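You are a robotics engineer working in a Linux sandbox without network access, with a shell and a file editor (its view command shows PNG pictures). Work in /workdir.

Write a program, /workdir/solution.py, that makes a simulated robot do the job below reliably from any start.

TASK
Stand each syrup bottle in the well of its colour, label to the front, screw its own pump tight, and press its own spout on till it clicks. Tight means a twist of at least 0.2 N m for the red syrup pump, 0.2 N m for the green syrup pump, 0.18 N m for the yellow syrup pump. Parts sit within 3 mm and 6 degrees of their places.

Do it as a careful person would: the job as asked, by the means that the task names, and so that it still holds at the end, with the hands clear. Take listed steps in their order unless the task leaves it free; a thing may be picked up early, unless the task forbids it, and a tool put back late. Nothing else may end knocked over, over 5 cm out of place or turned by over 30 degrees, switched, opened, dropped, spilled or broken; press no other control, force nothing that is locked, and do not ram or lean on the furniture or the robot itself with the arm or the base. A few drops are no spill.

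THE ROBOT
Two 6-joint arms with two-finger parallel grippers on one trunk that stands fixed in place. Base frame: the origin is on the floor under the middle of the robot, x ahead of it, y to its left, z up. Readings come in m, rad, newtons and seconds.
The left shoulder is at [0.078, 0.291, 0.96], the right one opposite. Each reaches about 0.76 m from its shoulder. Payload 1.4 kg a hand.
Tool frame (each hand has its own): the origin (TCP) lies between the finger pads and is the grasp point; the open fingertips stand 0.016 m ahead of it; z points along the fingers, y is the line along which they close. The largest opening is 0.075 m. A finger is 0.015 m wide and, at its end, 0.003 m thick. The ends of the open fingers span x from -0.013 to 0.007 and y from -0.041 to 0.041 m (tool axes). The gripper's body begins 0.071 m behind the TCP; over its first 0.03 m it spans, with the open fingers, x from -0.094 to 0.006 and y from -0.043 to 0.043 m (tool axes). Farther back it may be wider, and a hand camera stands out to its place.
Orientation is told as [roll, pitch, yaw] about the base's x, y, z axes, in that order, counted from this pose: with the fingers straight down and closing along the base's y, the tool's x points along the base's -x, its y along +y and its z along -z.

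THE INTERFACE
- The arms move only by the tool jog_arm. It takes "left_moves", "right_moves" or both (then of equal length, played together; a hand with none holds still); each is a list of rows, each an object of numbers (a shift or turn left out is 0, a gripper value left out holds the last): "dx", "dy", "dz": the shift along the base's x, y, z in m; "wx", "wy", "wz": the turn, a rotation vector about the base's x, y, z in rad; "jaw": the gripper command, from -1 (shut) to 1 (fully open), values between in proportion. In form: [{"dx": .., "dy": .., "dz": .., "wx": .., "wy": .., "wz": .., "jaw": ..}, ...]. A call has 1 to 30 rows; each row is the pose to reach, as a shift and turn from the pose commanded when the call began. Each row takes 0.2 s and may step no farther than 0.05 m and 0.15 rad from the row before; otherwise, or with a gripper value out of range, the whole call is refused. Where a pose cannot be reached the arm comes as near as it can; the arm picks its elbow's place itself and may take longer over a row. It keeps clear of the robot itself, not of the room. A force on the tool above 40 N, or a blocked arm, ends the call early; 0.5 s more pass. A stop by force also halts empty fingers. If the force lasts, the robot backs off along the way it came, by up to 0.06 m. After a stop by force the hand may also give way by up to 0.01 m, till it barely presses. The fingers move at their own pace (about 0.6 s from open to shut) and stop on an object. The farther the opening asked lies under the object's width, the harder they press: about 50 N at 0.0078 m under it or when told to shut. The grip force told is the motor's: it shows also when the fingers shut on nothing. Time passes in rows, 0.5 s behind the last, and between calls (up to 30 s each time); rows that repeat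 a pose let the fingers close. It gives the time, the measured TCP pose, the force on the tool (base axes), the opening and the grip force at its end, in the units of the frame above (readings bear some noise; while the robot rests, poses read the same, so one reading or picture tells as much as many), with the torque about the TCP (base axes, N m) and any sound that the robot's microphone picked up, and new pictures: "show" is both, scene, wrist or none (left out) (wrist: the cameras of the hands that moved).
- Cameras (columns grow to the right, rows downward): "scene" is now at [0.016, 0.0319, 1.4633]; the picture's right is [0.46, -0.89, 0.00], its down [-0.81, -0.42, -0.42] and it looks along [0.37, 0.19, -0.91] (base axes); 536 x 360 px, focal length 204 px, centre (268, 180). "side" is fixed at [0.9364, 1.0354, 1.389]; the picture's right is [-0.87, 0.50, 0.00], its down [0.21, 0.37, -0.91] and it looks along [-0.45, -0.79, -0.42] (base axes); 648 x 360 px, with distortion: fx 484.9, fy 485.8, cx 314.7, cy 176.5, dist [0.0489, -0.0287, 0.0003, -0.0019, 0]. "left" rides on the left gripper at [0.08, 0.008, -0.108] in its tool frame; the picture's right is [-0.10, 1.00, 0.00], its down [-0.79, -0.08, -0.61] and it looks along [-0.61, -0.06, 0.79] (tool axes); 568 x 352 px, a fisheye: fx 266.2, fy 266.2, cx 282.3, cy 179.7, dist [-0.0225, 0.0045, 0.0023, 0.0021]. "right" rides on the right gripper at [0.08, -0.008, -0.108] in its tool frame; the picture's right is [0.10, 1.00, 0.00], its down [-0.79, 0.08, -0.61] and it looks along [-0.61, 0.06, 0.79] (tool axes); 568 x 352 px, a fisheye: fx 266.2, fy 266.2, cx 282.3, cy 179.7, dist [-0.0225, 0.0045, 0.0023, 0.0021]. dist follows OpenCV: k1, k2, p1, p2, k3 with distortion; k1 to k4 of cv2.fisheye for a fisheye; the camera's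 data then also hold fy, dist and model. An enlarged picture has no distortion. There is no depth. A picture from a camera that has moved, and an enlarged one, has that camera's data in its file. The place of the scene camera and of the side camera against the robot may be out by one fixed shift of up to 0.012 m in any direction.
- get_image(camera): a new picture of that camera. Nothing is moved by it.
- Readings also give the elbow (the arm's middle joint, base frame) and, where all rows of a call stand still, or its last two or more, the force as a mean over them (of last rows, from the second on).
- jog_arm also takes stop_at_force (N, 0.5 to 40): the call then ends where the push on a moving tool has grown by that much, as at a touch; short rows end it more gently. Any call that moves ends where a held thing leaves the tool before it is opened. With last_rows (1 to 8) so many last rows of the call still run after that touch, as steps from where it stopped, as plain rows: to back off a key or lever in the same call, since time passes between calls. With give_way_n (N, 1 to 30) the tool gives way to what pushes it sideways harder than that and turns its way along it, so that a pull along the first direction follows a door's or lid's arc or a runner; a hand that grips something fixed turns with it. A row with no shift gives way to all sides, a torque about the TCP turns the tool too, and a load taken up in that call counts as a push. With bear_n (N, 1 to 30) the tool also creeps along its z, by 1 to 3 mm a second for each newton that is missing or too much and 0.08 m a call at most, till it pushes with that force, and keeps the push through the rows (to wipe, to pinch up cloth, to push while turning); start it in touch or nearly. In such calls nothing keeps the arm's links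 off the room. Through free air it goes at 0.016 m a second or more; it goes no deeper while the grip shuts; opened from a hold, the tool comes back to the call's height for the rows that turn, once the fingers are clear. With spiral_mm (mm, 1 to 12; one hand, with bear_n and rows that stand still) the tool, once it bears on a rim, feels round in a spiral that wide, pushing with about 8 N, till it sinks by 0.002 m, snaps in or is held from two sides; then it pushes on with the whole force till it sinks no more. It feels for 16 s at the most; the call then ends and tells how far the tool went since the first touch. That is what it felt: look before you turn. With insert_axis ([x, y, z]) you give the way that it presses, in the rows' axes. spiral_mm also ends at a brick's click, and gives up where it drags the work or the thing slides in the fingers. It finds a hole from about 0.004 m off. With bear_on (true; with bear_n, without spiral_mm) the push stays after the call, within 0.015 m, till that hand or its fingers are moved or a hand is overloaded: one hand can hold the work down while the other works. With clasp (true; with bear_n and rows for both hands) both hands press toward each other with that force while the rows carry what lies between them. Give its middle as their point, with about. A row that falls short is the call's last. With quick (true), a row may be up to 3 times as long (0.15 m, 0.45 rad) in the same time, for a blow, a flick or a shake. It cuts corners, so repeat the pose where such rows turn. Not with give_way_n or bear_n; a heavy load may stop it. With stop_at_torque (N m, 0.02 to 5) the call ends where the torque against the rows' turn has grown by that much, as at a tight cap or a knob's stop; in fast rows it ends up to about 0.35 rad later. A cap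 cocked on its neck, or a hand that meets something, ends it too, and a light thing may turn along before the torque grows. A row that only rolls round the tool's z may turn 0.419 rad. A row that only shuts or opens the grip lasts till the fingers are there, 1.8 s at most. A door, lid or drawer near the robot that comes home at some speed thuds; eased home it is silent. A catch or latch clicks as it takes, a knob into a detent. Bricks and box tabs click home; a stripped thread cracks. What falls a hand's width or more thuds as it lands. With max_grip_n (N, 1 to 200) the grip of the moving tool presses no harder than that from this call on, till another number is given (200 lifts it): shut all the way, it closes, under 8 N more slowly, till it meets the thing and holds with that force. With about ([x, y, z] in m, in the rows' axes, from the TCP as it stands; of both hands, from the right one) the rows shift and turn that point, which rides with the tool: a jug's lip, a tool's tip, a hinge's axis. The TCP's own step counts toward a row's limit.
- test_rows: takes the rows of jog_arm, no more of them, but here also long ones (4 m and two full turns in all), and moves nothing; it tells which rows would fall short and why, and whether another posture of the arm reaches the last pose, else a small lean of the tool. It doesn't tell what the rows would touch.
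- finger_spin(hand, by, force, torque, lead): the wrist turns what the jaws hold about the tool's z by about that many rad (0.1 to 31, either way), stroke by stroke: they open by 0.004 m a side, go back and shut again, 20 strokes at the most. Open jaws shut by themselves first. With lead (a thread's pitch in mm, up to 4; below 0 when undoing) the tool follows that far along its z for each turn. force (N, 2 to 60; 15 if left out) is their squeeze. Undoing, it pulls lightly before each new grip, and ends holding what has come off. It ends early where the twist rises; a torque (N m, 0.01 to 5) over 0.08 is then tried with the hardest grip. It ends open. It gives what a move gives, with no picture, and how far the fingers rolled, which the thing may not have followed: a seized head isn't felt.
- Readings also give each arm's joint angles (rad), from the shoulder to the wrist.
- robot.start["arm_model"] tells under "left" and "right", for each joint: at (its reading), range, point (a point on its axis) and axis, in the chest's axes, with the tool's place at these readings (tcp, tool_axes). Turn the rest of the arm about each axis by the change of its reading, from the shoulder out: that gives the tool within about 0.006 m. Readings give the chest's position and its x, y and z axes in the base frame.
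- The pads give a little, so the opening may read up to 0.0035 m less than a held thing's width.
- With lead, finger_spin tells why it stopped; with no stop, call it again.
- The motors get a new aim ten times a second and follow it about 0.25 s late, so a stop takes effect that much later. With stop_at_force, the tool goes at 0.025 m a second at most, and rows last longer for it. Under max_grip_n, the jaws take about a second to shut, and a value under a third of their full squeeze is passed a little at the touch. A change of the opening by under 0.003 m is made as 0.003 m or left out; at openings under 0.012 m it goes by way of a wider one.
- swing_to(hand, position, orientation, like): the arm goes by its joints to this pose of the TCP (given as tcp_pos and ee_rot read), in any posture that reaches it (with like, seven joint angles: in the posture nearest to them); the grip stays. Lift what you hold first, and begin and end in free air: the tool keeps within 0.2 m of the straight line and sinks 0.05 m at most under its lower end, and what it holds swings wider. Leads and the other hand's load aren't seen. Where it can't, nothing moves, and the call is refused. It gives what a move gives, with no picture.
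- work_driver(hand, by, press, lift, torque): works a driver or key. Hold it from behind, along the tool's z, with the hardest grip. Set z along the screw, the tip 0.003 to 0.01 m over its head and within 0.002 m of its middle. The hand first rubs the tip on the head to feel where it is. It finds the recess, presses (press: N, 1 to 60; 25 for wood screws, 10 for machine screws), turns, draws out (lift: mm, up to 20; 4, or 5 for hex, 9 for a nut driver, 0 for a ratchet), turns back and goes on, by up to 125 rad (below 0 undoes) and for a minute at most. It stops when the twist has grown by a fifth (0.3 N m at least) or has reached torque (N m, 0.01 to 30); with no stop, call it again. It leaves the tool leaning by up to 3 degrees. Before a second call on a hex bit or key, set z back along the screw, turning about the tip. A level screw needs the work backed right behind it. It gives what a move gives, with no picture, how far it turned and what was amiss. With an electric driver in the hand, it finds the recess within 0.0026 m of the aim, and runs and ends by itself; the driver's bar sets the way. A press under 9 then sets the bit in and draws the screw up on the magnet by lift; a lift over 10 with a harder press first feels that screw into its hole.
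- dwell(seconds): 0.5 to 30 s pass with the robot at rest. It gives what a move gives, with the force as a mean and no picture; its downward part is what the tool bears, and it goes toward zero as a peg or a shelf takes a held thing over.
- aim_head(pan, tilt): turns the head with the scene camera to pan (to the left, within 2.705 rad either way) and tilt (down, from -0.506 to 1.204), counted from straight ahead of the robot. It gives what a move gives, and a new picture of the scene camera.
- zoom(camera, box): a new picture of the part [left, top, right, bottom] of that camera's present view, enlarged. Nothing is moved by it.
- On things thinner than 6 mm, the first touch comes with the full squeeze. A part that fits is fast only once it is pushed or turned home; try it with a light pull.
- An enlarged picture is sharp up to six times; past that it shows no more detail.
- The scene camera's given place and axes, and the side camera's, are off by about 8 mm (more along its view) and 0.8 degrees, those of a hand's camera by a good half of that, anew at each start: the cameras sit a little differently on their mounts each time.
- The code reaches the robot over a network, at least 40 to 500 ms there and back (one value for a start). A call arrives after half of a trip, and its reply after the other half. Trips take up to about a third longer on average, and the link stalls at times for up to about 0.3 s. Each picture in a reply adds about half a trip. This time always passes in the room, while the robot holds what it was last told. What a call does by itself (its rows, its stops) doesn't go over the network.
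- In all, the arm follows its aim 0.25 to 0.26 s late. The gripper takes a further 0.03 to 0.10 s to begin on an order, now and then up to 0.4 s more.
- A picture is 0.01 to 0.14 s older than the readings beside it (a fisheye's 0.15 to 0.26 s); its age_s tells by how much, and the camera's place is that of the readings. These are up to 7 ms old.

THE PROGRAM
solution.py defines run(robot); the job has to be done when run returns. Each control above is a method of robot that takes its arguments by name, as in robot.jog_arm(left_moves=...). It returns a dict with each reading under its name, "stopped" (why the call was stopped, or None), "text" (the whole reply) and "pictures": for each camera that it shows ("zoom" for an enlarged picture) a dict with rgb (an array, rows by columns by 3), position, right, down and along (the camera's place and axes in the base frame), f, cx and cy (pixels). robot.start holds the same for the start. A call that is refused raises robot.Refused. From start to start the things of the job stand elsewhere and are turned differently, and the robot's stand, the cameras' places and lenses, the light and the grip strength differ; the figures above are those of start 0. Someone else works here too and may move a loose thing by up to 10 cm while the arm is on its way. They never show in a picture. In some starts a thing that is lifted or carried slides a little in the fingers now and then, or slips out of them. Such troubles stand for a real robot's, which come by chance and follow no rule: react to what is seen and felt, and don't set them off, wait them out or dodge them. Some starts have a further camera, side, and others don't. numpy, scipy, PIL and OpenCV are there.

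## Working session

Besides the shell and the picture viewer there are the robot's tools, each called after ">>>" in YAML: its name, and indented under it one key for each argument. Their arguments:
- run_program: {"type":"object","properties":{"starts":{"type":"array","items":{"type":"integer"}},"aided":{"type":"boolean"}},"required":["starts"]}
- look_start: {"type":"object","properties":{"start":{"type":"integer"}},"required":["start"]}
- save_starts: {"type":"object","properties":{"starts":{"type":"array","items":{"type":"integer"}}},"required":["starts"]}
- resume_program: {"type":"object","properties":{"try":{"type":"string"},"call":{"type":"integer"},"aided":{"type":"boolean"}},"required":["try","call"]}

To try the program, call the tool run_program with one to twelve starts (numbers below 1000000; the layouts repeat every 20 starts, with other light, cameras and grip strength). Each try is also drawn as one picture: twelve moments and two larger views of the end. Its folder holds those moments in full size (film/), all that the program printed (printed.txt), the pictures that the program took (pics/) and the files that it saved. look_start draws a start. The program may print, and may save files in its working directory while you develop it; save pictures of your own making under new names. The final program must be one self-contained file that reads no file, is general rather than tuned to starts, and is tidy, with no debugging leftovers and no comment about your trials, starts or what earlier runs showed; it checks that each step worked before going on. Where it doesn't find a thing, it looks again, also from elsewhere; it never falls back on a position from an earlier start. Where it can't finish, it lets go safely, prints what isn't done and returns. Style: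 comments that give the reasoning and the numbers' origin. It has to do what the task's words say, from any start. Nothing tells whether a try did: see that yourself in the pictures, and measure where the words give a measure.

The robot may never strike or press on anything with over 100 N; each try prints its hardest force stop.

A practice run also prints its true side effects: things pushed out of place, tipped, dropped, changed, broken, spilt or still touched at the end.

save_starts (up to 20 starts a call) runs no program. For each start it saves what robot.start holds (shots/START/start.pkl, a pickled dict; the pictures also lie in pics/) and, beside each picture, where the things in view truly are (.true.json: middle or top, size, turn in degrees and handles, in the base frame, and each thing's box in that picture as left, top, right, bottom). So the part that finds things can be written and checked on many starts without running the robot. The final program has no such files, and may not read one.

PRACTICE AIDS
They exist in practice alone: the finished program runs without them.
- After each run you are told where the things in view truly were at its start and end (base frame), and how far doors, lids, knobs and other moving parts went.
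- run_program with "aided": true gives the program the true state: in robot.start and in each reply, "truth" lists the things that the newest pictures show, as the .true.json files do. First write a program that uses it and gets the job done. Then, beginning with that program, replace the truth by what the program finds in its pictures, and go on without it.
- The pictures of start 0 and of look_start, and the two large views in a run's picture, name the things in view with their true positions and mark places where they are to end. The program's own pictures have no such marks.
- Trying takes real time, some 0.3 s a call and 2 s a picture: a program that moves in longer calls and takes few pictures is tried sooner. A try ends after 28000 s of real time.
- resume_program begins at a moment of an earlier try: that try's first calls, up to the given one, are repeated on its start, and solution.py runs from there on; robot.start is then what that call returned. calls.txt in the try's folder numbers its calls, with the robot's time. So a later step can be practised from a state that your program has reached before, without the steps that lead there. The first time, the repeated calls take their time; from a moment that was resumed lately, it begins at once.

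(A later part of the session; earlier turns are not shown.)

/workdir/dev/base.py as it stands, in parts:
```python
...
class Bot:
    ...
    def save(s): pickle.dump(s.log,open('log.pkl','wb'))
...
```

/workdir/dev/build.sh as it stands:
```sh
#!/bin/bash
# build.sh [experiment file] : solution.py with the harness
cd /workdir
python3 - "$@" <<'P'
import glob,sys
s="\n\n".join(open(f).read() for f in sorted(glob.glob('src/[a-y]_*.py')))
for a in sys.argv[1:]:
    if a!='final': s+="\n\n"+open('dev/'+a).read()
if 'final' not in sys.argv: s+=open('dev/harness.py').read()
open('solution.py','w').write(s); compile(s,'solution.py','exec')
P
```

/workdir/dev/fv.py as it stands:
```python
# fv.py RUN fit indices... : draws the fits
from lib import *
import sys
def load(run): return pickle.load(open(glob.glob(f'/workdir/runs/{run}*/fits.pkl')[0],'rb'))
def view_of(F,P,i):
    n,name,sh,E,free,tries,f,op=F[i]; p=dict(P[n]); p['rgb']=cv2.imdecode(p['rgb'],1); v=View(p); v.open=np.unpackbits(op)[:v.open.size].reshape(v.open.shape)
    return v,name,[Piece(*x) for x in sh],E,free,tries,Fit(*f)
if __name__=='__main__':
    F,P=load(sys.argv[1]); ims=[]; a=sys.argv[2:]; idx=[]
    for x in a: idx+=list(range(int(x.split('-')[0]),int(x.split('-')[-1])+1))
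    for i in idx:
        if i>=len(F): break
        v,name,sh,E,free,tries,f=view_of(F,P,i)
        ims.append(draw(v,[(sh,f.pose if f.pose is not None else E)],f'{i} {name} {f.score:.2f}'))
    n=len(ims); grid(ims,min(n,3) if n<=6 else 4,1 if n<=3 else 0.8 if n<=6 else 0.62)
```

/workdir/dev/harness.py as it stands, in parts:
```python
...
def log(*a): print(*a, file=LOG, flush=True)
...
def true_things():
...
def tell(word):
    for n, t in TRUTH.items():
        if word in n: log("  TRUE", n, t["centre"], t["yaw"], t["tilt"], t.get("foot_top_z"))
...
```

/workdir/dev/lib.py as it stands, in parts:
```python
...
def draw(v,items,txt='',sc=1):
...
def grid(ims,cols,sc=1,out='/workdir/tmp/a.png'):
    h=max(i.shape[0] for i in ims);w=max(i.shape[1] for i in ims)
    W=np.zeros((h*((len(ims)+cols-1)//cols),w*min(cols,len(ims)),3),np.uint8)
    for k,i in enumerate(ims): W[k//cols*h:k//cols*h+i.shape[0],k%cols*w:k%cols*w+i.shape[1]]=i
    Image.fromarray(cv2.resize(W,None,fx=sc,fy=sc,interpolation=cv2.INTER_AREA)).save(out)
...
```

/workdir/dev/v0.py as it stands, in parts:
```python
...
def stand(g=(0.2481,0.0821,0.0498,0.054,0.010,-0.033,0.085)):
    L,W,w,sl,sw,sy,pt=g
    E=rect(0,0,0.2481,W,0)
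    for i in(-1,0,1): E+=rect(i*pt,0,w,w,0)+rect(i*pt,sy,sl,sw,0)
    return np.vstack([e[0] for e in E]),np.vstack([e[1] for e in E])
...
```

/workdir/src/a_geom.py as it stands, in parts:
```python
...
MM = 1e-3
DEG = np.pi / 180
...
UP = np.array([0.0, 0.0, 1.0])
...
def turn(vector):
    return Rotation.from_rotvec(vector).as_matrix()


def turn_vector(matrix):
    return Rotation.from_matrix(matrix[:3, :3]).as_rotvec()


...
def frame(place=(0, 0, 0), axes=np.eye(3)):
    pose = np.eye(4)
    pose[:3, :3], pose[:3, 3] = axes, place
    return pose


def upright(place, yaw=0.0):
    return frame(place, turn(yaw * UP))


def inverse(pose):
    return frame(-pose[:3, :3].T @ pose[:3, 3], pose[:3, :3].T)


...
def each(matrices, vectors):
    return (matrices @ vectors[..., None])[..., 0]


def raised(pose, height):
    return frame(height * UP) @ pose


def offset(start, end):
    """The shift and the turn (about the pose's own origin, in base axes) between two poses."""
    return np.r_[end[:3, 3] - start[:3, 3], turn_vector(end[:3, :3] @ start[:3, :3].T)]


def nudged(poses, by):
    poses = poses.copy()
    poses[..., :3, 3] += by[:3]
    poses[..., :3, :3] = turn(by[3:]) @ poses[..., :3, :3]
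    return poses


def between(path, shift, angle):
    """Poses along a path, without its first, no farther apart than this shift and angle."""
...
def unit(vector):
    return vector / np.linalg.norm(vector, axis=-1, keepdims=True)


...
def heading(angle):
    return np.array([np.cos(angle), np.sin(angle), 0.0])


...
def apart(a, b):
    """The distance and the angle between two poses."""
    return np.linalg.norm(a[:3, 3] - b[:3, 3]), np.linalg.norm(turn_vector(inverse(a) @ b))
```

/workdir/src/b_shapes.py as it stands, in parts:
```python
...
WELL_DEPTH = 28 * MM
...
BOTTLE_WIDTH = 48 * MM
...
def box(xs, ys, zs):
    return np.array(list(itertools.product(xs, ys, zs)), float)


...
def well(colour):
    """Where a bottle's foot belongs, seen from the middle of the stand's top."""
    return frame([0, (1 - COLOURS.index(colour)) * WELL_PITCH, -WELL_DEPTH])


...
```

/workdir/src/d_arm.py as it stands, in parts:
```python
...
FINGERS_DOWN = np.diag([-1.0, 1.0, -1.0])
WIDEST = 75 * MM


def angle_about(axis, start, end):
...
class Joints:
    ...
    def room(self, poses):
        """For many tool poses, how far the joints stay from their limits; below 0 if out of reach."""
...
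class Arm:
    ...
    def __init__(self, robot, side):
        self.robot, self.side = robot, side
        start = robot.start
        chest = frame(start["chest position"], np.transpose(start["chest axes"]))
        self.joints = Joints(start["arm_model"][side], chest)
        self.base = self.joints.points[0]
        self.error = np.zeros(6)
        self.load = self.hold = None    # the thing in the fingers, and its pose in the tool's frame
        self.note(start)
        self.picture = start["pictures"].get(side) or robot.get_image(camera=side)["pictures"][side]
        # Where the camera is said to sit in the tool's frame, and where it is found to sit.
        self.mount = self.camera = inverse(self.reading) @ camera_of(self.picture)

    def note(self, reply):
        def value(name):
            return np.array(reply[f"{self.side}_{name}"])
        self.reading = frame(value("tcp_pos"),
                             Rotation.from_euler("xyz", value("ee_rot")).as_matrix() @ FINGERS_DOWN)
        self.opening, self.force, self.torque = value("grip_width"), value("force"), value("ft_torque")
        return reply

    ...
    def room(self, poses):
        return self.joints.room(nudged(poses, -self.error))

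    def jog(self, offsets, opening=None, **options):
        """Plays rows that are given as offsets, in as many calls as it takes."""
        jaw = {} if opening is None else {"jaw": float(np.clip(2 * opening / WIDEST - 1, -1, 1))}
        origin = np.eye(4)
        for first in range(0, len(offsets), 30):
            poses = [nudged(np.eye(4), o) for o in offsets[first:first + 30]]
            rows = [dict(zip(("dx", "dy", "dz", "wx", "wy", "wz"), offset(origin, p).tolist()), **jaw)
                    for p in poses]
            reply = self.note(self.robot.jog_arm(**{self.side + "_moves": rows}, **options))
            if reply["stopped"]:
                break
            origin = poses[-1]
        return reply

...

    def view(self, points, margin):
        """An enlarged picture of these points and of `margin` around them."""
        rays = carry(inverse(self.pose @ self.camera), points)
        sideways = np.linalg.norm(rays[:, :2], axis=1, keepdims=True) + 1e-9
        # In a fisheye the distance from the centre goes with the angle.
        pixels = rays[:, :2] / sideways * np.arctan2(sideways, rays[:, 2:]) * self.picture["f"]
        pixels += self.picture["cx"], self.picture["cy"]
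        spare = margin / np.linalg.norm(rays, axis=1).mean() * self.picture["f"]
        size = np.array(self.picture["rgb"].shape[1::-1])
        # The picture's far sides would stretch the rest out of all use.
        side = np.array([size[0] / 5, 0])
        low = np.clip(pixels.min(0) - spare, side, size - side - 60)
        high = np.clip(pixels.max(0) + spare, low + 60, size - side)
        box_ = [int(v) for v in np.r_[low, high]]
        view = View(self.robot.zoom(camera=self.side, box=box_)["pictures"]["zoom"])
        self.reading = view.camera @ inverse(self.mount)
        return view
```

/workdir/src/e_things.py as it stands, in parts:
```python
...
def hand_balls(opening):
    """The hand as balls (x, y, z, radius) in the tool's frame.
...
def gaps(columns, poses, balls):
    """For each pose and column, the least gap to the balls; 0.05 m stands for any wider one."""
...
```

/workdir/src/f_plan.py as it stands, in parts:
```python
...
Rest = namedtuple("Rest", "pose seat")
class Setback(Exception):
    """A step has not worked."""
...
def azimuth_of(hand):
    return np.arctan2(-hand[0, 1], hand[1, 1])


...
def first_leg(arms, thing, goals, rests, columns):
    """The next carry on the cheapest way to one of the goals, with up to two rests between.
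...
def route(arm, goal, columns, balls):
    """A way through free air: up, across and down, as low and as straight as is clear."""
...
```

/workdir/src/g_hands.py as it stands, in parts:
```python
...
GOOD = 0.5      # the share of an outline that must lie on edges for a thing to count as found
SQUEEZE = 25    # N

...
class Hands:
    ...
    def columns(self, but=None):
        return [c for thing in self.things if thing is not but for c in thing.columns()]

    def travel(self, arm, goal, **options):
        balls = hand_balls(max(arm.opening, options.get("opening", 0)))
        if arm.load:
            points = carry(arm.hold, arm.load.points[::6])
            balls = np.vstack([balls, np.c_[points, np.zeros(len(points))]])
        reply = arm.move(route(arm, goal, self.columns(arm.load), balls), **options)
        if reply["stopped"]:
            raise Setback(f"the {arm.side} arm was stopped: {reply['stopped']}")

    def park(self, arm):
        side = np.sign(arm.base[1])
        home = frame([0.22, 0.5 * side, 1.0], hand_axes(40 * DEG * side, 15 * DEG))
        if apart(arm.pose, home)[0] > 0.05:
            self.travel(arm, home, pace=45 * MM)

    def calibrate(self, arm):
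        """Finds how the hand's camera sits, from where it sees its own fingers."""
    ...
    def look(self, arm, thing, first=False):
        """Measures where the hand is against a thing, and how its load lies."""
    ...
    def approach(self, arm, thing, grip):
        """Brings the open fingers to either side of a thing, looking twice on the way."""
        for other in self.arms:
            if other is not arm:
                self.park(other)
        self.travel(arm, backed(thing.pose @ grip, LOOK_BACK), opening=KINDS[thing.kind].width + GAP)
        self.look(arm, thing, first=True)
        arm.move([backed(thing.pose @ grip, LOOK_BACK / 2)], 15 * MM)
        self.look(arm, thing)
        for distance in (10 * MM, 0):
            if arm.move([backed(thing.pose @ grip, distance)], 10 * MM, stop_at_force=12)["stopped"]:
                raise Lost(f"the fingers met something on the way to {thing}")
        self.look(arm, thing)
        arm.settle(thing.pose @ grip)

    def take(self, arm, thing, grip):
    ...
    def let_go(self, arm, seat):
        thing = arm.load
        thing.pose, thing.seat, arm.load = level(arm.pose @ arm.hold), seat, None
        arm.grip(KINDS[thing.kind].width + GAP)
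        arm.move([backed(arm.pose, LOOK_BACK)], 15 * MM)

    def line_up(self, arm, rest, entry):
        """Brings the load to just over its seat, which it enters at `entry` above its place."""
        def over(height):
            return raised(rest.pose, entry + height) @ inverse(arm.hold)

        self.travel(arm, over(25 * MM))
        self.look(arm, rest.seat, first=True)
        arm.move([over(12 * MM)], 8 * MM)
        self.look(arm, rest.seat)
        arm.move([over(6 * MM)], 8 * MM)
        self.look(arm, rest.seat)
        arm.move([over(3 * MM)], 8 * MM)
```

```bash
cd /workdir && grep -v '^  #' runs/015_start0/log.txt | grep -v '^  fit' | cut -c1-200 | awk '/^off \(/{printf "%s  ->  ", $0; next} {print}' | head -120
```

```text
off  [ 0.    1.6  30.79] [ 0.22  0.39 -0.12]
off (1.5, 0) [ 1.98  0.31 29.31] [ 0.23 -0.12 -0.19]  ->  off down [ 2.33  0.4  26.71] [ 0.22 -0.13 -0.08]
off (-1.5, 0) [-2.25  0.07 28.1 ] [-0.26  0.08  0.29]  ->  off down [ 0.67 -0.72 25.63] [-0.34 -0.54  0.06]
off (0, 1.5) [-2.34  0.16 28.49] [-0.38  0.48  0.26]  ->  off down [-4.48 -0.65 25.78] [-0.49  0.88  0.23]
off (0, -1.5) [-1.49 -1.7  26.99] [-0.05  0.27 -0.17]  ->  off down [ 1.04 -1.91 24.61] [ 0.18 -0.18 -0.27]
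off (1, 1) [ 3.15  3.87 30.31] [ 0.46 -0.25  0.36]  ->  off down [ 1.44  3.46 27.31] [ 0.46 -0.02  0.31]
off (-1, -1) [ 2.3   1.79 28.15] [ 0.61 -0.81  0.04]  ->  off down [ 1.94  1.56 26.44] [ 0.61 -0.7   0.04]
off (2.2, 0) [ 2.94  1.2  28.3 ] [ 0.33  0.1  -0.03]  ->  off down [ 2.6   0.03 25.9 ] [ 0.23  0.11 -0.19]
off (0, 2.2) [-5.93 -1.81 26.49] [-0.93  0.93  0.08]  ->  off down [-6.46 -2.28 24.89] [-0.97  0.88 -0.05]
off (0, 0) [-2.77 -0.9  27.29] [-0.34  0.5  -0.14]  ->  off down [-2.96 -0.86 24.29] [-0.34  0.38 -0.14]
off (0, 0) [ 4.84  4.24 30.54] [ 1.1  -0.46  0.05]  ->  off down [ 3.39  3.7  27.13] [ 1.1  -0.4   0.05]
off (0, 0) [ 1.6   1.7  28.61] [ 0.39 -0.18 -0.02]  ->  off down [-2.38 -1.88 24.29] [-0.34  0.38 -0.14]
off end [31.18  0.96  1.59] [-0.34 -5.52 -0.15]
Traceback (most recent call last):
  File "solution.py", line 1109, in run
    try: _run(Spy(robot))
         ~~~~^^^^^^^^^^^^
  File "solution.py", line 1033, in experiment
    H.look(arm,b,first=True); tell(c+' syrup bottle'); log((inverse(leg.rest.pose)@b.pose)[:3,3]*1e3)
    ~~~~~~^^^^^^^^^^^^^^^^^^
  File "solution.py", line 959, in look
    raise Lost(f"{thing} is not seen in the stand")
<run_path>.Lost: the yellow bottle is not seen in the stand
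```

```bash
cd /workdir && grep '^  #' runs/015_start0/log.txt | sed -n '22,70p' | cut -c1-220
```

```text
  #34 t50 l n4 to [ 1.69 -1.84 -3.11] [-0.69 -0.17  0.3 ]  at [376.2  87.8 845.6] w47.7 F [-0.8, 0.8, -0.2] T [0.02, 0.03, -0.03]  
  #35 t52 l n4 to [-0.39 -1.56  0.2 ] [-0.43 -0.09  0.15]  at [376.4  87.4 844.9] w47.7 F [0.3, -0.3, -0.2] T [0.04, 0.0, -0.01]  
  #36 t54 l n6 to [-0.59 -1.16 -0.6 ] [-0.13  0.17  0.21]  at [376.   86.  844.1] w47.7 F [-0.1, 0.7, 0.5] T [0.01, 0.0, -0.01]  
  #37 t56 l n11 to [ 0.  0. -8.] [0. 0. 0.]  at [376.3  85.8 841.5] w47.7 F [-1.9, 0.6, 11.7] T [0.17, -0.11, 0.02]  
  #38 t58 l n6 to [-2.42  2.74  4.3 ] [-0.04  0.25  0.1 ]  at [376.9  86.7 842.4] w47.7 F [0.5, -1.5, 3.2] T [0.09, -0.08, -0.01]  
  #39 t61 l n12 to [-3.02  1.84  1.9 ] [ 0.19  0.59 -0.16]  at [373.8  89.3 842.9] w47.7 F [0.5, -0.3, 0.2] T [0.02, -0.01, 0.0]  
  #40 t64 l n11 to [ 0.  0. -8.] [0. 0. 0.]  at [374.6  87.3 840.4] w47.7 F [-1.1, -0.4, 11.8] T [0.12, 0.2, -0.03]  
  #41 t66 l n6 to [1.4  1.05 5.4 ] [ 0.63  0.1  -0.1 ]  at [375.4  86.8 841.1] w47.7 F [-0.6, -0.1, 1.9] T [0.02, -0.02, 0.0]  
  #42 t69 l n11 to [0.6  1.55 3.2 ] [ 0.45 -0.06 -0.05]  at [374.3  89.1 843.3] w47.7 F [0.6, 0.4, 0.2] T [-0.05, -0.03, 0.0]  
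  #43 t72 l n11 to [ 0.  0. -8.] [0. 0. 0.]  at [372.8  89.9 840.6] w47.7 F [-0.4, 0.4, 9.6] T [0.12, 0.22, 0.01]  
  #44 t74 l n7 to [ 0.9  -3.47  5.2 ] [-0.37 -0.94 -0.25]  at [372.5  88.1 841.4] w47.7 F [0.9, -0.5, 3.8] T [0.04, 0.15, -0.04]  
  #45 t76 l n11 to [ 1.2  -1.67  2.9 ] [-0.18 -0.54 -0.  ]  at [372.9  87.2 841.8] w47.7 F [1.4, -0.5, 1.3] T [0.0, 0.07, 0.0]  
  #46 t79 l n11 to [ 0.  0. -8.] [0. 0. 0.]  at [373.7  85.4 839.4] w47.7 F [-0.1, -0.1, 8.5] T [0.06, 0.31, 0.0]  
  #47 t81 l n7 to [2.56 1.87 6.4 ] [0.04 0.24 0.28]  at [376.2  86.9 841. ] w47.7 F [-2.1, -0.7, -1.8] T [-0.03, 0.08, -0.01]  
  #48 t84 l n10 to [0.06 0.37 3.3 ] [ 0.43  0.15 -0.2 ]  at [379.1  87.3 845.1] w47.7 F [-0.7, 0.1, -0.1] T [-0.03, -0.03, -0.02]  
  #49 t87 l n11 to [ 0.  0. -8.] [0. 0. 0.]  at [377.9  88.1 842.1] w47.7 F [-2.6, 0.2, 11.7] T [0.05, -0.1, 0.05]  
  #50 t88 l n6 to [-4.46 -0.59  3.7 ] [-0.31  0.38 -0.26]  at [377.4  86.9 842.8] w47.7 F [0.9, -0.1, 6.0] T [0.01, -0.14, 0.0]  
  #51 t91 l n12 to [-3.96  0.61  1.5 ] [-0.09  0.57 -0.09]  at [376.3  87.1 842.9] w47.7 F [0.3, 0.1, 1.2] T [-0.04, -0.08, 0.04]  
  #52 t94 l n11 to [ 0.  0. -8.] [0. 0. 0.]  at [376.   87.1 841.2] w47.7 F [-1.6, 1.5, 13.8] T [0.08, -0.21, 0.02]  
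  #53 t96 l n6 to [ 0.26 -1.4   4.6 ] [ 0.13  0.92 -0.01]  at [376.9  86.  842.3] w47.7 F [-1.3, 0.8, 5.7] T [0.03, -0.18, 0.03]  
  #54 t98 l n8 to [-0.64 -0.3   2.  ] [-0.14  0.45  0.09]  at [377.4  85.5 843.1] w47.7 F [-1.2, 0.3, 1.1] T [0.04, -0.11, 0.01]  
  #55 t101 l n11 to [ 0.  0. -8.] [0. 0. 0.]  at [376.4  85.1 840.7] w47.7 F [-1.4, 0.2, 16.0] T [0.15, -0.23, 0.04]  
  #56 t103 l n7 to [0.13 3.7  5.1 ] [-0.21  0.1   0.21]  at [376.1  85.5 839.6] w47.7 F [1.4, -1.6, 2.7] T [0.03, 0.0, 0.01]  
  #57 t107 l n15 to [0.43 3.3  4.7 ] [ 0.86 -0.51 -0.11]  at [371.5  90.6 841.3] w47.7 F [0.8, -0.5, -0.5] T [-0.02, 0.01, 0.02]  
  #58 t110 l n11 to [ 0.  0. -8.] [0. 0. 0.]  at [370.8  90.8 839.7] w47.7 F [0.0, -0.2, 12.1] T [0.18, 0.18, 0.05]  
  #59 t112 l n8 to [ 4.05 -3.41  6.1 ] [-0.04 -1.31 -0.01]  at [373.2  88.4 841.9] w47.7 F [-1.0, 0.9, -0.3] T [-0.02, 0.03, 0.02]  
  #60 t114 l n10 to [ 1.65 -1.01  2.4 ] [-0.23 -0.66  0.12]  at [373.2  88.7 842.1] w47.7 F [0.6, -0.9, -0.2] T [-0.02, 0.05, -0.02]  
  #61 t117 l n11 to [ 0.  0. -8.] [0. 0. 0.]  at [373.   89.  839.1] w47.7 F [-0.4, -0.6, 9.5] T [0.06, 0.33, -0.01]  
  #62 t119 l n7 to [ 1.85 -1.61  6.7 ] [-0.06 -0.51  0.12]  at [372.9  87.7 840.3] w47.7 F [-0.6, -0.7, -1.6] T [-0.05, 0.05, 0.0]  
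  #63 t122 l n12 to [ 1.95 -0.31  4.  ] [-0.04 -0.27  0.25]  at [379.6  85.9 845.3] w47.7 F [-0.9, 0.4, -0.6] T [-0.04, 0.05, -0.06]  
  #64 t125 l n11 to [ 0.  0. -8.] [0. 0. 0.]  at [378.3  86.6 841.9] w47.7 F [-1.6, 0.9, 9.6] T [0.08, -0.06, 0.0]  
  #65 t127 l n6 to [-3.45  0.79  3.9 ] [-0.41  1.1   0.03]  at [379.   87.2 842.8] w47.7 F [-1.4, 0.2, 1.7] T [0.0, -0.06, -0.03]  
  #66 t130 l n12 to [-4.15  0.19  1.5 ] [-0.13  1.13 -0.21]  at [376.6  87.1 843.4] w47.7 F [-0.5, -0.1, 0.0] T [0.01, -0.08, -0.05]  
  #67 t133 l n11 to [ 0.  0. -8.] [0. 0. 0.]  at [372.6  87.9 839.1] w47.7 F [-0.3, 0.8, 6.5] T [0.05, 0.22, -0.05]  
  #68 t136 l n13 to [  2.25  -0.51 -28.3 ] [-0.06 -0.51  0.12] {'stop_at_force': 10} at [391.   70.4 815.8] w47.5 F [2.2, -3.0, 8.5] T [0.12, 0.12, 0.06]  
  #69 t137 l n3 to [0. 0. 0.] [0. 0. 0.]  at [375.7  85.5 808.8] w63.6 F [0.2, 0.3, 0.9] T [0.0, -0.04, 0.01]  
  #70 t140 l n9 to [-21.34  23.17  84.31] [0. 0. 0.]  at [352.7 108.9 890.3] w63.6 F [-0.1, 0.1, -0.9] T [0.01, 0.0, -0.01]  
```

```bash
cd /workdir && ls runs/015_start0/film runs/015_start0/pics | tail -32 | tr '\n' ' '; cd dev; python3 - <<'P'
from lib import *
import fv
F,P=fv.load('015'); n=max(P); im=cv2.imdecode(P[n]['rgb'],1)
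Image.fromarray(im).save('/workdir/tmp/a.png')
P
```

```text
000_right.json 000_right.png 000_scene.json 000_scene.png 000_side.json 000_side.png 003_zoom.json 003_zoom.png 006_zoom.json 006_zoom.png 011_zoom.json 011_zoom.png 013_zoom.json 013_zoom.png 016_scene.json 016_scene.png 018_zoom.json 018_zoom.png 021_zoom.json 021_zoom.png 024_zoom.json 024_zoom.png 033_zoom.json 033_zoom.png 036_zoom.json 036_zoom.png 038_zoom.json 038_zoom.png 040_zoom.json 040_zoom.png 091_zoom.json 091_zoom.png 
```

View /workdir/tmp/a.png

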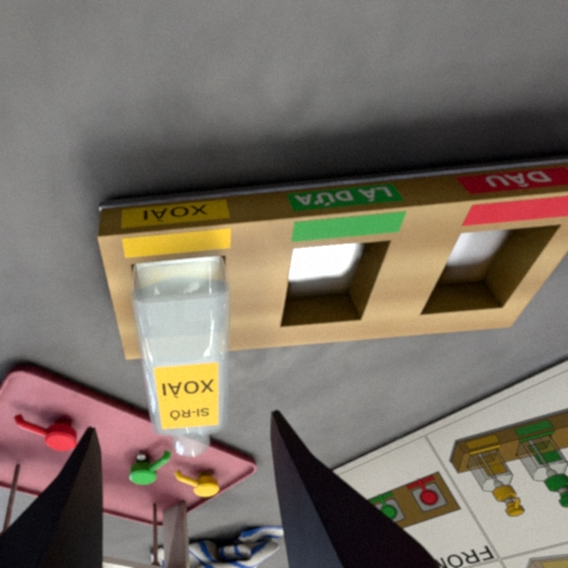

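```bash
cd /workdir && python3 - <<'P'
s=open('src/d_arm.py').read()
a=s.index('    def jog(self'); b=s.index('    def view(self')
s=s[:a]+'''    def jog(self, commands, opening=None, **options):
        """Plays these commanded poses as rows, in as many calls as it takes."""
        jaw = {} if opening is None else {"jaw": float(np.clip(2 * opening / WIDEST - 1, -1, 1))}
        for first in range(0, len(commands), 30):
            part = commands[first:first + 30]
            rows = [dict(zip(ROW, offset(self.command, pose).tolist()), **jaw) for pose in part]
            reply = self.note(self.robot.jog_arm(**{self.side + "_moves": rows}, **options))
            self.command = part[-1]
            if reply["stopped"]:
                # A stop takes the command back to where the tool has got.
                self.command = nudged(self.reading, self.lag)
                break
        return reply

    def move(self, poses, pace=30 * MM, touching=False, **options):
        """Goes through these poses by about `pace` a row; tells why it was stopped, if it was.

        Each move in free air measures how far the soft joints lag, and later moves allow for it.
        """
        aims = [nudged(pose, self.lag - self.error) for pose in poses]
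        commands = between([self.command] + aims, pace, min(0.14, 5 * pace))
        # The arm goes on creeping for about a second after its last step.
        stopped = self.jog(commands + commands[-1:] * 3, **options)["stopped"]
        if not touching:
            # A part of the lag is chance, so only a part of each change is taken over.
            self.lag += 0.7 * (offset(self.reading, self.command) - self.lag)
        return stopped

    def settle(self, pose, within=1 * MM):
        """Comes to rest at a pose close by, in spite of the joints' friction."""
        for _ in range(4):
            distance, angle = apart(self.pose, pose)
            if distance < within and angle < within / 0.1:
                break
            self.move([pose], 1 * MM)

    def grip(self, opening, **options):
        self.jog([self.command] * 3, opening, **options)

'''+s[b:]
s=s.replace('''        self.note(start)
''','''        self.note(start)
        self.command, self.lag = self.reading, np.zeros(6)
''')
s=s.replace('''WIDEST = 75 * MM
''','''WIDEST = 75 * MM
ROW = ("dx", "dy", "dz", "wx", "wy", "wz")
''')
open('src/d_arm.py','w').write(s)
s=open('src/g_hands.py').read()
s=s.replace('''        reply = arm.move(route(arm, goal, self.columns(arm.load), balls), **options)
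        if reply["stopped"]:
            raise Setback(f"the {arm.side} arm was stopped: {reply['stopped']}")
''','''        stopped = arm.move(route(arm, goal, self.columns(arm.load), balls), **options)
        if stopped:
            raise Setback(f"the {arm.side} arm was stopped: {stopped}")
''')
s=s.replace('stop_at_force=12)["stopped"]:','stop_at_force=12):')
s=s.replace('SQUEEZE = 25 ','SQUEEZE = 45 ')
a=s.index('    def line_up(')
s=s[:a]+'''    def line_up(self, arm, seat, pose):
        """Brings the load to a pose just over its seat, looking as it comes down."""
        def over(height):
            return raised(pose, height) @ inverse(arm.hold)

        self.travel(arm, over(25 * MM))
        self.look(arm, seat, first=True)
        for height in (12 * MM, 5 * MM):
            arm.move([over(height)], 4 * MM)
            self.look(arm, seat)
        arm.move([over(0)], 2 * MM)

    def into_well(self, arm, rest):
        """Lowers a bottle into its well, one corner first.

        The well leaves less than 1 mm of play, which the arm can't hit. A leaning bottle's lowest
        corner goes in with room to spare; it is drawn into the well's corner, and there set upright.
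        """
        def pose(corner, lean, inset, depth):
            foot = corner * BOTTLE_WIDTH / 2
            leaning = turn(lean * DEG * unit(np.cross(UP, corner)))
            return (rest.pose @ frame(foot - corner * inset * MM + (WELL_DEPTH - depth * MM) * UP, leaning)
                    @ frame(-foot))

        def ease(corner):
            hand = (pose(corner, 10, 0, 0) @ inverse(arm.hold))[None]
            gap = gaps(self.columns(arm.load), hand, hand_balls(arm.opening)).min()
            return min(arm.room(hand)[0] / (10 * DEG), gap / (10 * MM), 1) - corner @ away

        def follow(*stages):
            return arm.move([pose(corner, *stage) @ inverse(arm.hold) for stage in stages], 1.5 * MM,
                            touching=True, stop_at_force=10)

        away = 0.1 * heading(azimuth_of(inverse(arm.hold)))
        corner = max(box((-1, 1), (-1, 1), (0,)), key=ease)
        self.line_up(arm, rest.seat, pose(corner, 10, 3.5, -2))
        log('off', (inverse(pose(corner, 10, 3.5, -2)) @ arm.pose @ arm.hold)[:3,3]*1e3, corner)
        for st in [[(10, 3.5, 4), (10, -2, 5.5)], [(8, -1.5, 13)], [(0, 0, 17)], [(0,0,30)]]:
            r=follow(*st)
            log('off', st[-1], (inverse(pose(corner, *st[-1])) @ arm.pose @ arm.hold)[:3,3]*1e3, arm.force, r)
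            if r: break
'''
open('src/g_hands.py','w').write(s)
P
cat > dev/x3.py <<'P'
def experiment(robot):
    H=Hands(robot); 
    for arm in H.arms:
        H.calibrate(arm); H.park(arm)
    robot.aim_head(pan=0.2,tilt=1.0)
    th=true_things(); H.things=list(th.values()); stand=th['stand']
    def rel(): return inverse(leg.rest.pose)@arm.pose@arm.hold
    def off(tag=''): log('off',tag,rel()[:3,3]*1e3,turn_vector(rel())/DEG)
    def at(h,x=0,y=0): return leg.rest.pose@frame(np.array([x,y,h])*MM)@inverse(arm.hold)
    for c in ('yellow','green','red'):
        b=th['bottle',c]
        leg=first_leg(H.arms,b,[Rest(stand.pose@well(c),stand)],[],H.columns(b)); arm=leg.arm
        H.take(arm,b,leg.grip)
        H.into_well(arm,leg.rest); b.seat=stand
        H.look(arm,stand); off('end')
        H.let_go(arm,stand); b.pose=leg.rest.pose
        H.look(arm,b,first=True); tell(c+' syrup bottle'); log((inverse(leg.rest.pose)@b.pose)[:3,3]*1e3)
    c='yellow'; b=th['bottle',c]; p=th['pump',c]
    leg=first_leg(H.arms,p,[Rest(b.pose@upright(0.112*UP,y*DEG),b) for y in range(0,360,15)],[],H.columns(p)); arm=leg.arm
    H.take(arm,p,leg.grip)
    H.line_up(arm,b,raised(leg.rest.pose,0.106)); p.seat=b
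    for h in (60,35,15,8,4,0,-4,-8,-12):
        r=arm.move([at(h)],8*MM if h>10 else 2*MM,stop_at_force=8,touching=h<10)
        if h in (35,15): H.look(arm,b)
        off(h)
        if r: break
    H.let_go(arm,b)
    H.look(arm,p,first=True); tell('yellow syrup'); log((inverse(b.pose)@p.pose)[:3,3]*1e3)
    pickle.dump(([(a.camera,a.mount,a.error) for a in H.arms],[(t.kind,t.colour,t.pose) for t in H.things]),open('state.pkl','wb'))
P
dev/build.sh x3.py
```

```text
(no output)
```

>>> run_program:
  starts: [0]
  aided: true

```text
start 0: the program ran to its end; ended at 152 s after 92 calls; force stops 0; side effects: none; picture: runs/016_start0/film.png
truly, at the start (base frame, m): syrup stand middle [0.437, 0.131, 0.749], turned -140.0 degrees; red syrup bottle middle [0.436, 0.424, 0.794], turned -83.0 degrees; green syrup bottle middle [0.531, 0.356, 0.794], turned -83.0 degrees; yellow syrup bottle middle [0.363, 0.334, 0.794], turned -83.0 degrees; red syrup pump middle [0.532, -0.193, 0.807], turned -90.0 degrees; red pump spout middle [0.36, -0.108, 0.745], turned -90.0 degrees; green syrup pump middle [0.362, -0.192, 0.807], turned -90.0 degrees; green pump spout middle [0.473, -0.108, 0.745], turned 173.0 degrees; yellow syrup pump middle [0.447, -0.192, 0.807], turned -90.0 degrees; yellow pump spout middle [0.53, -0.109, 0.745], turned -90.0 degrees; syrup bottle tray middle [0.442, 0.384, 0.735], turned -83.0 degrees; syrup pump tray middle [0.448, -0.15, 0.781], turned -90.0 degrees
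truly, at the end (base frame, m): syrup stand middle [0.437, 0.131, 0.749], turned -140.0 degrees; red syrup bottle middle [0.434, 0.247, 0.768], turned -122.0 degrees; green syrup bottle middle [0.437, 0.131, 0.799], turned -140.0 degrees; yellow syrup bottle middle [0.372, 0.077, 0.799], turned -140.0 degrees; red syrup pump middle [0.532, -0.193, 0.807], turned -90.0 degrees; red pump spout middle [0.36, -0.108, 0.745], turned -90.0 degrees; green syrup pump middle [0.362, -0.192, 0.807], turned -90.0 degrees; green pump spout middle [0.473, -0.108, 0.745], turned 173.0 degrees; yellow syrup pump middle [0.447, -0.192, 0.807], turned -90.0 degrees; yellow pump spout middle [0.53, -0.109, 0.745], turned -90.0 degrees; syrup bottle tray middle [0.442, 0.384, 0.736], turned -83.0 degrees; syrup bar leaflet middle [0.774, 0.134, 0.863], turned -95.0 degrees; syrup pump tray middle [0.448, -0.15, 0.781], turned -90.0 degrees; small yellow t-shirt middle [0.737, 0.498, 0.764], its own corners (two of the hem, then the upper outer ends) [[0.667, 0.498, 0.732], [0.724, 0.498, 0.731], [0.765, 0.405, 0.731], [0.677, 0.58, 0.735]], the middle of its top edge [0.828, 0.492, 0.732], 21% lying open
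CRASH tion.py", line 1063, in experiment
    H.look(arm,b,first=True); tell(c+' syrup bottle'); log((inverse(leg.rest.pose)@b.pose)[:3,3]*1e3)
    ~~~~~~^^^^^^^^^^^^^^^^^^
  File "solution.py", line 955, in look
    raise Lost(f"{guide} is not where it was")
<run_path>.Lost: the stand is not where it was
```

```bash
cd /workdir && grep -v '^  #' runs/016_start0/log.txt | grep -v '^  fit' | cut -c1-200 | head -120
```

```text
off [ 0.04 -0.03 -0.08] [-1. -1.  0.]
off (10, -2, 5.5) [ 3.33  3.34 -2.4 ] [ 1.3 -0.4  0.8] None
off (8, -1.5, 13) [ 3.21  2.28 -0.88] [-1.8  0.3 -1.1] None
off (0, 0, 17) [ 1.43 -0.99 -0.36] [-1.9  1.4 -0.1] None
off (0, 0, 30) [ 0.61 -1.88  4.73] [-0.4  0.2  2.8] stopped in row 9 (left hand): the force on the tool changed by as much as was asked; the commanded pose now lies on the row's line, as far along as 
off end [0.35 0.43 0.27] [ 0.42 -0.03  0.23]
  TRUE yellow syrup bottle [0.372, 0.077, 0.799] -140.0 0 [0.739, 0.859]
[ 0.11  0.56 -0.22]
off [-0.07  1.68 -0.08] [-1. -1.  0.]
off (10, -2, 5.5) [ 4.2   3.72 -0.57] [ 1.7 -0.4 -1.9] None
off (8, -1.5, 13) [4.37 1.92 5.52] [-1.4  0.2  0.1] stopped in row 6 (left hand): the force on the tool changed by as much as was asked; the commanded pose now lies on the row's line, as far along as 
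off end [ 1.77  0.87 26.  ] [ 7.13 -7.16 -0.  ]
  TRUE green syrup bottle [0.437, 0.131, 0.799] -140.0 0 [0.739, 0.859]
[ 1.49  0.16 -0.  ]
off [0.85 2.05 1.94] [-1. -1.  0.]
off (10, -2, 5.5) [ 2.86  1.03 -2.  ] [ 2.  -0.1 -0.8] None
off (8, -1.5, 13) [5.41 2.48 5.22] [-4.1  0.7  5.2] stopped in row 8 (left hand): the force on the tool changed by as much as was asked; the commanded pose now lies on the row's line, as far along as 
off end [ 0.35  1.57 27.31] [ 6.54 -7.11  0.58]
Traceback (most recent call last):
  File "solution.py", line 1139, in run
    try: _run(Spy(robot))
         ~~~~^^^^^^^^^^^^
  File "solution.py", line 1063, in experiment
    H.look(arm,b,first=True); tell(c+' syrup bottle'); log((inverse(leg.rest.pose)@b.pose)[:3,3]*1e3)
    ~~~~~~^^^^^^^^^^^^^^^^^^
  File "solution.py", line 955, in look
    raise Lost(f"{guide} is not where it was")
<run_path>.Lost: the stand is not where it was
```

```bash
cd /workdir && python3 - <<'P'
s=open('src/g_hands.py').read()
a=s.index('    def line_up(')
s=s[:a]+'''    def line_up(self, arm, seat, stations):
        """Brings the load toward its seat by these poses, with a look at each."""
        self.travel(arm, stations[0] @ inverse(arm.hold))
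        self.look(arm, seat, first=True)
        for station in stations[1:]:
            arm.move([station @ inverse(arm.hold)], 3 * MM)
            self.look(arm, seat)

    def into_well(self, arm, rest):
        """Lowers a bottle into its well, one corner first.

        The well leaves less than 1 mm of play, which the arm can't hit. A leaning bottle's lowest
        corner goes in with room to spare; it is drawn into the well's corner, and there set upright.
        """
        def pose(corner, lean, inset, depth):
            foot = corner * BOTTLE_WIDTH / 2
            leaning = turn(lean * DEG * unit(np.cross(UP, corner)))
            return (rest.pose @ frame(foot - corner * inset * MM + (WELL_DEPTH - depth * MM) * UP, leaning)
                    @ frame(-foot))

        def ease(corner):
            hand = (pose(corner, 13, -3, 6) @ inverse(arm.hold))[None]
            gap = gaps(self.columns(arm.load), hand, hand_balls(arm.opening)).min()
            return min(arm.room(hand)[0] / (10 * DEG), gap / (10 * MM), 1) - corner @ away

        def follow(*stages):
            return arm.move([pose(corner, *stage) @ inverse(arm.hold) for stage in stages], 1.5 * MM,
                            touching=True, stop_at_force=12)

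        away = 0.1 * heading(azimuth_of(inverse(arm.hold)))
        corner = max(box((-1, 1), (-1, 1), (0,)), key=ease)
        self.line_up(arm, rest.seat, [pose(corner, 13, *at) for at in ((15, -28), (15, -10), (8.5, -3))])
        log('off', (inverse(pose(corner, 13, 8.5, -3)) @ arm.pose @ arm.hold)[:3,3]*1e3, corner)
        for st in [[(13, 3.5, 1), (13, -3.4, 6.5)], [(6, -3.4, 12)], [(0, 0, 18)], [(0,0,31)]]:
            r=follow(*st)
            log('off', st[-1], (inverse(pose(corner, *st[-1])) @ arm.pose @ arm.hold)[:3,3]*1e3, arm.force, r and r[:20])
            if r: break
'''
open('src/g_hands.py','w').write(s)
s=open('dev/x3.py').read()
s=s.replace("H.line_up(arm,b,raised(leg.rest.pose,0.106))","H.line_up(arm,b,[raised(leg.rest.pose,h) for h in (0.128,0.115,0.108)])")
open('dev/x3.py','w').write(s)
P
dev/build.sh x3.py
```

```text
(no output)
```

>>> run_program:
  starts: [0]
  aided: true

```text
start 0: the program ran to its end; ended at 228 s after 125 calls; force stops 0; side effects: none; picture: runs/017_start0/film.png
truly, at the start (base frame, m): syrup stand middle [0.437, 0.131, 0.749], turned -140.0 degrees; red syrup bottle middle [0.436, 0.424, 0.794], turned -83.0 degrees; green syrup bottle middle [0.531, 0.356, 0.794], turned -83.0 degrees; yellow syrup bottle middle [0.363, 0.334, 0.794], turned -83.0 degrees; red syrup pump middle [0.532, -0.193, 0.807], turned -90.0 degrees; red pump spout middle [0.36, -0.108, 0.745], turned -90.0 degrees; green syrup pump middle [0.362, -0.192, 0.807], turned -90.0 degrees; green pump spout middle [0.473, -0.108, 0.745], turned 173.0 degrees; yellow syrup pump middle [0.447, -0.192, 0.807], turned -90.0 degrees; yellow pump spout middle [0.53, -0.109, 0.745], turned -90.0 degrees; syrup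 bottle tray middle [0.442, 0.384, 0.735], turned -83.0 degrees; syrup pump tray middle [0.448, -0.15, 0.781], turned -90.0 degrees
truly, at the end (base frame, m): syrup stand middle [0.437, 0.131, 0.749], turned -140.0 degrees; red syrup bottle middle [0.502, 0.186, 0.799], turned -140.0 degrees; green syrup bottle middle [0.438, 0.131, 0.799], turned -140.0 degrees; yellow syrup bottle middle [0.373, 0.076, 0.799], turned -140.0 degrees; red syrup pump middle [0.533, -0.193, 0.807], turned -90.0 degrees; red pump spout middle [0.361, -0.108, 0.745], turned -90.0 degrees; green syrup pump middle [0.363, -0.192, 0.807], turned -90.0 degrees; green pump spout middle [0.473, -0.108, 0.745], turned 173.0 degrees; yellow syrup pump middle [0.373, 0.076, 0.827], turned -31.0 degrees; yellow pump spout middle [0.531, -0.109, 0.745], turned -90.0 degrees; syrup pump tray middle [0.448, -0.15, 0.782], turned -90.0 degrees; syrup bottle tray middle [0.442, 0.384, 0.736], turned -83.0 degrees; syrup bar leaflet middle [0.774, 0.134, 0.863], turned -95.0 degrees
```

```bash
cd /workdir && grep -v '^  #' runs/017_start0/log.txt | grep -v '^  fit' | cut -c1-200 | head -120
```

```text
off [-3.36  1.88 -1.85] [-1. -1.  0.]
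off (13, -3.4, 6.5) [ 4.48  3.2  -0.25] [ 1.9 -1.2 -0.5] None
off (6, -3.4, 12) [4.85 3.93 2.3 ] [-0.8  0.4  0. ] None
off (0, 0, 18) [ 0.96 -0.08  1.12] [-2.6  0.8 -1.2] None
off (0, 0, 31) [ 1.08 -1.36  6.11] [-1.1 -0.4  4.4] stopped in row 11 (l
off end [1.68 0.3  0.5 ] [ 0.71 -0.45  0.35]
  TRUE yellow syrup bottle [0.372, 0.076, 0.799] -140.0 0 [0.739, 0.859]
[ 1.52  0.47 -0.17]
off [-0.72  1.74  1.47] [-1. -1.  0.]
off (13, -3.4, 6.5) [5.28 3.68 0.11] [ 2.6 -0.2 -0.4] None
off (6, -3.4, 12) [3.87 5.21 1.18] [-1.2  0.8  0.2] None
off (0, 0, 18) [0.13 1.31 1.57] [-1.8 -0.3 -1.2] None
off (0, 0, 31) [ 0.91 -0.69  7.67] [-0.6  1.5  3.4] stopped in row 10 (l
off end [1.6  0.44 0.58] [ 0.23 -0.38 -0.4 ]
  TRUE green syrup bottle [0.438, 0.131, 0.799] -140.0 0 [0.739, 0.859]
[1.36 0.43 0.05]
off [-8.05  0.25 -1.63] [-1. -1.  0.]
off (13, -3.4, 6.5) [4.15 3.73 1.44] [ 1.4 -0.9 -0.6] None
off (6, -3.4, 12) [3.7  3.62 2.28] [-0.9 -0.2  0.1] None
off (0, 0, 18) [-0.43 -0.71  2.11] [-2.6  0.1  0.4] None
off (0, 0, 31) [ 0.29 -1.75  8.42] [-2.1  0.7  3.7] stopped in row 12 (l
off end [-3.17  0.23  3.59] [ 0.7  -0.44  0.48]
  TRUE red syrup bottle [0.502, 0.186, 0.799] -140.0 0 [0.739, 0.859]
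[1.14 0.8  0.03]
off 60 [ 0.6   0.23 59.35] [ 0.2  -0.25  0.13]
off 35 [ 0.5  -0.51 37.45] [0.48 0.03 0.29]
off 15 [ 0.53  0.07 18.08] [ 0.55 -0.2   0.42]
off 8 [ 0.37 -0.53  9.49] [ 0.06 -0.06  0.34]
off 4 [ 0.62 -1.    6.1 ] [ 0.06 -0.17  0.23]
off 0 [ 2.15 -0.37  5.91] [ 0.11 -0.52  0.14]
  TRUE yellow syrup bottle [0.373, 0.076, 0.799] -140.0 0 [0.739, 0.859]
  TRUE yellow syrup pump [0.373, 0.076, 0.827] -31.0 0 [0.758, 0.897]
[  1.28   5.56 114.25]
```

```bash
cd /workdir && grep '^  fit' runs/017_start0/log.txt | cut -c1-130 | sed -n '34,90p'
```

```text
  fit33 #73 fit the red bottle f596 score 1.00 shown 1.00 d [-0.11  0.9  -0.34] [ 0.21 -0.01 -0.1 ] 0.14s
  fit34 #76 fit the red bottle f460 score 1.00 shown 1.00 d [ 0.22  1.03 -0.11] [ 0.08  0.07 -0.15] 0.15s
  fit35 #79 check_load the red bottle f462 score 1.00 shown 0.86 d [-0.05  0.36  0.09] [ 0.25 -0.1  -0.13] 0.14s
  fit36 #81 check_load the red bottle f344 score 0.78 shown 0.85 d [3.03 0.34 2.48] [ 0.02 -3.41  0.73] 0.12s
  fit37 #81 fit the stand f344 score 0.93 shown 0.47 d [-12.02   6.38  -4.25] [ 1.13  1.67 -0.74] 0.28s
  fit38 #83 check_load the red bottle f373 score 1.00 shown 0.85 d [-2.97 -0.57 -2.25] [-0.21  3.25 -0.85] 0.13s
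  fit39 #83 fit the stand f373 score 0.82 shown 0.58 d [0.86 0.31 0.03] [ 0.2  -2.76  0.2 ] 0.17s
  fit40 #85 check_load the red bottle f378 score 1.00 shown 0.86 d [-0.08  0.11  0.06] [ 0.06  0.   -0.03] 0.13s
  fit41 #85 fit the stand f378 score 0.80 shown 0.59 d [ 3.65 -0.   -1.55] [ 0.36 -1.45  0.53] 0.17s
  fit42 #90 check_load the red bottle f377 score 1.00 shown 0.82 d [-0.08  0.01 -0.07] [0.05 0.17 0.01] 0.12s
  fit43 #90 fit the stand f377 score 0.79 shown 0.58 d [ 1.96 -1.87  3.09] [-0.71  0.44 -0.71] 0.16s
  fit44 #93 fit the stand f429 score 0.78 shown 0.89 d [-6.28 -0.52  1.79] [-0.38 -1.26  0.12] 0.27s
  fit45 #93 fit the red bottle f429 score 0.78 shown 1.00 d [1.14 0.8  0.03] [ 0.07 -0.03 -0.28] 0.12s
  fit46 #96 fit the yellow pump f925 score 0.93 shown 1.00 d [ 1.09 -0.69 -8.42] [-0.64  3.09 -0.  ] 0.17s
  fit47 #98 fit the yellow pump f1084 score 0.83 shown 1.00 d [-1.4  -3.84  0.8 ] [0.25 0.19 0.  ] 0.10s
  fit48 #101 fit the yellow pump f849 score 0.69 shown 1.00 d [-1.69 -1.42  0.69] [ 0.23 -0.01 -0.  ] 0.10s
  fit49 #108 check_load the yellow pump f525 score 0.91 shown 0.79 d [ 2.6   0.19 -0.78] [ 0.25 -4.99  0.  ] 0.09s
  fit50 #110 check_load the yellow pump f462 score 0.95 shown 0.79 d [-2.05 -0.1   1.33] [-0.24  3.88  0.  ] 0.09s
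  fit51 #110 fit the stand f462 score 0.95 shown 0.59 d [0.06 6.05 5.39] [ 0.89 -0.65  4.52] 0.39s
  fit52 #110 fit the yellow bottle f462 score 0.89 shown 0.90 d [-1.36 -0.07  0.05] [-0.08 -0.05  0.  ] 0.08s
  fit53 #112 check_load the yellow pump f510 score 0.96 shown 0.79 d [-0.08 -0.03  0.05] [0.   0.06 0.  ] 0.09s
  fit54 #112 fit the stand f510 score 0.93 shown 0.54 d [1.04 1.76 2.77] [ 0.14 -0.    0.05] 0.18s
  fit55 #112 fit the yellow bottle f510 score 0.95 shown 0.77 d [-0.26 -0.5  -0.06] [ 0.07 -0.18  0.08] 0.08s
  fit56 #114 check_load the yellow pump f507 score 0.98 shown 0.79 d [-0.08  0.    0.04] [ 0.01  0.03 -0.  ] 0.09s
  fit57 #114 fit the stand f507 score 0.77 shown 0.55 d [ 0.23 -0.27  0.02] [ 0.12 -0.03  0.  ] 0.20s
  fit58 #114 fit the yellow bottle f507 score 0.94 shown 0.74 d [ 0.   -0.01 -0.01] [-0.02 -0.25  0.01] 0.09s
  fit59 #117 check_load the yellow pump f493 score 0.91 shown 0.69 d [-0.28  0.03  0.09] [ 0.06  0.28 -0.  ] 0.09s
  fit60 #117 fit the stand f493 score 0.98 shown 0.84 d [-1.66 -0.63 -0.87] [ 0.12 -0.33 -0.03] 0.18s
  fit61 #117 fit the yellow bottle f493 score 0.85 shown 1.00 d [ 0.17 -1.    0.02] [-0.43 -0.2   0.22] 0.08s
  fit62 #119 check_load the yellow pump f487 score 0.95 shown 0.67 d [-0.02  0.03 -0.04] [ 0.03  0.13 -0.  ] 0.09s
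  fit63 #119 fit the stand f487 score 0.96 shown 0.90 d [-1.79 -0.61 -1.06] [-0.07 -0.28  0.14] 0.19s
  fit64 #119 fit the yellow bottle f487 score 0.84 shown 0.78 d [ 0.14 -0.16  0.13] [-0.48 -0.14  0.14] 0.09s
  fit65 #125 fit the stand f576 score 0.85 shown 1.00 d [2.36 1.6  3.16] [ 2.54 -0.68 -0.39] 0.34s
  fit66 #125 fit the yellow pump f576 score 0.70 shown 1.00 d [ 1.57 -0.55 -3.53] [0.61 0.13 0.  ] 0.08s
```

```bash
cd /workdir/dev && python3 fv.py 017 36 37 39 41 43 44 49 65
```

```text
(no output)
```

View /workdir/tmp/a.png

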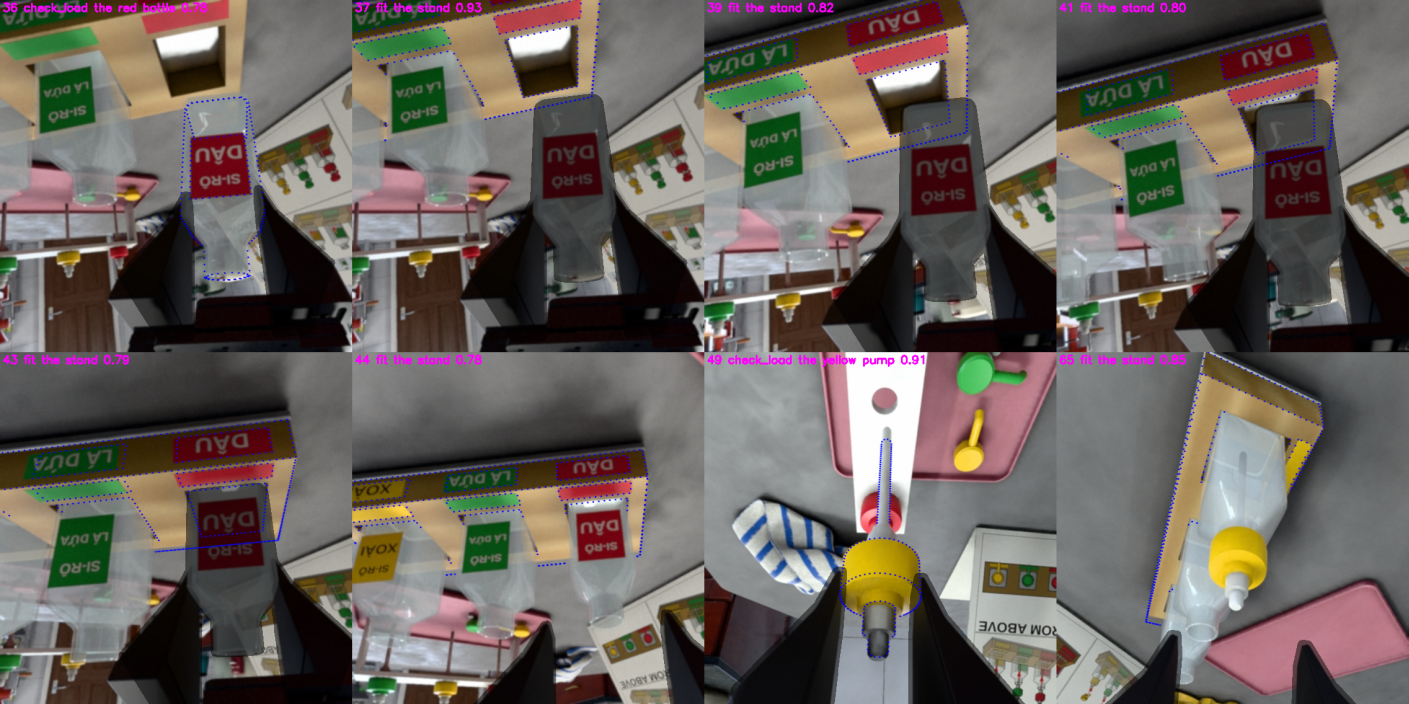

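```bash
cd /workdir/dev && cat > t12.py <<'P'
from fv import *
F,P=load('017'); ims=[]
for i in (39,43):
    v,name,sh,E,free,tries,f=view_of(F,P,i)
    ims.append(draw(v,[(sh,f.pose)],str(i),2)[:600,:1000])
grid(ims,1)
P
python3 t12.py
```

```text
(no output)
```

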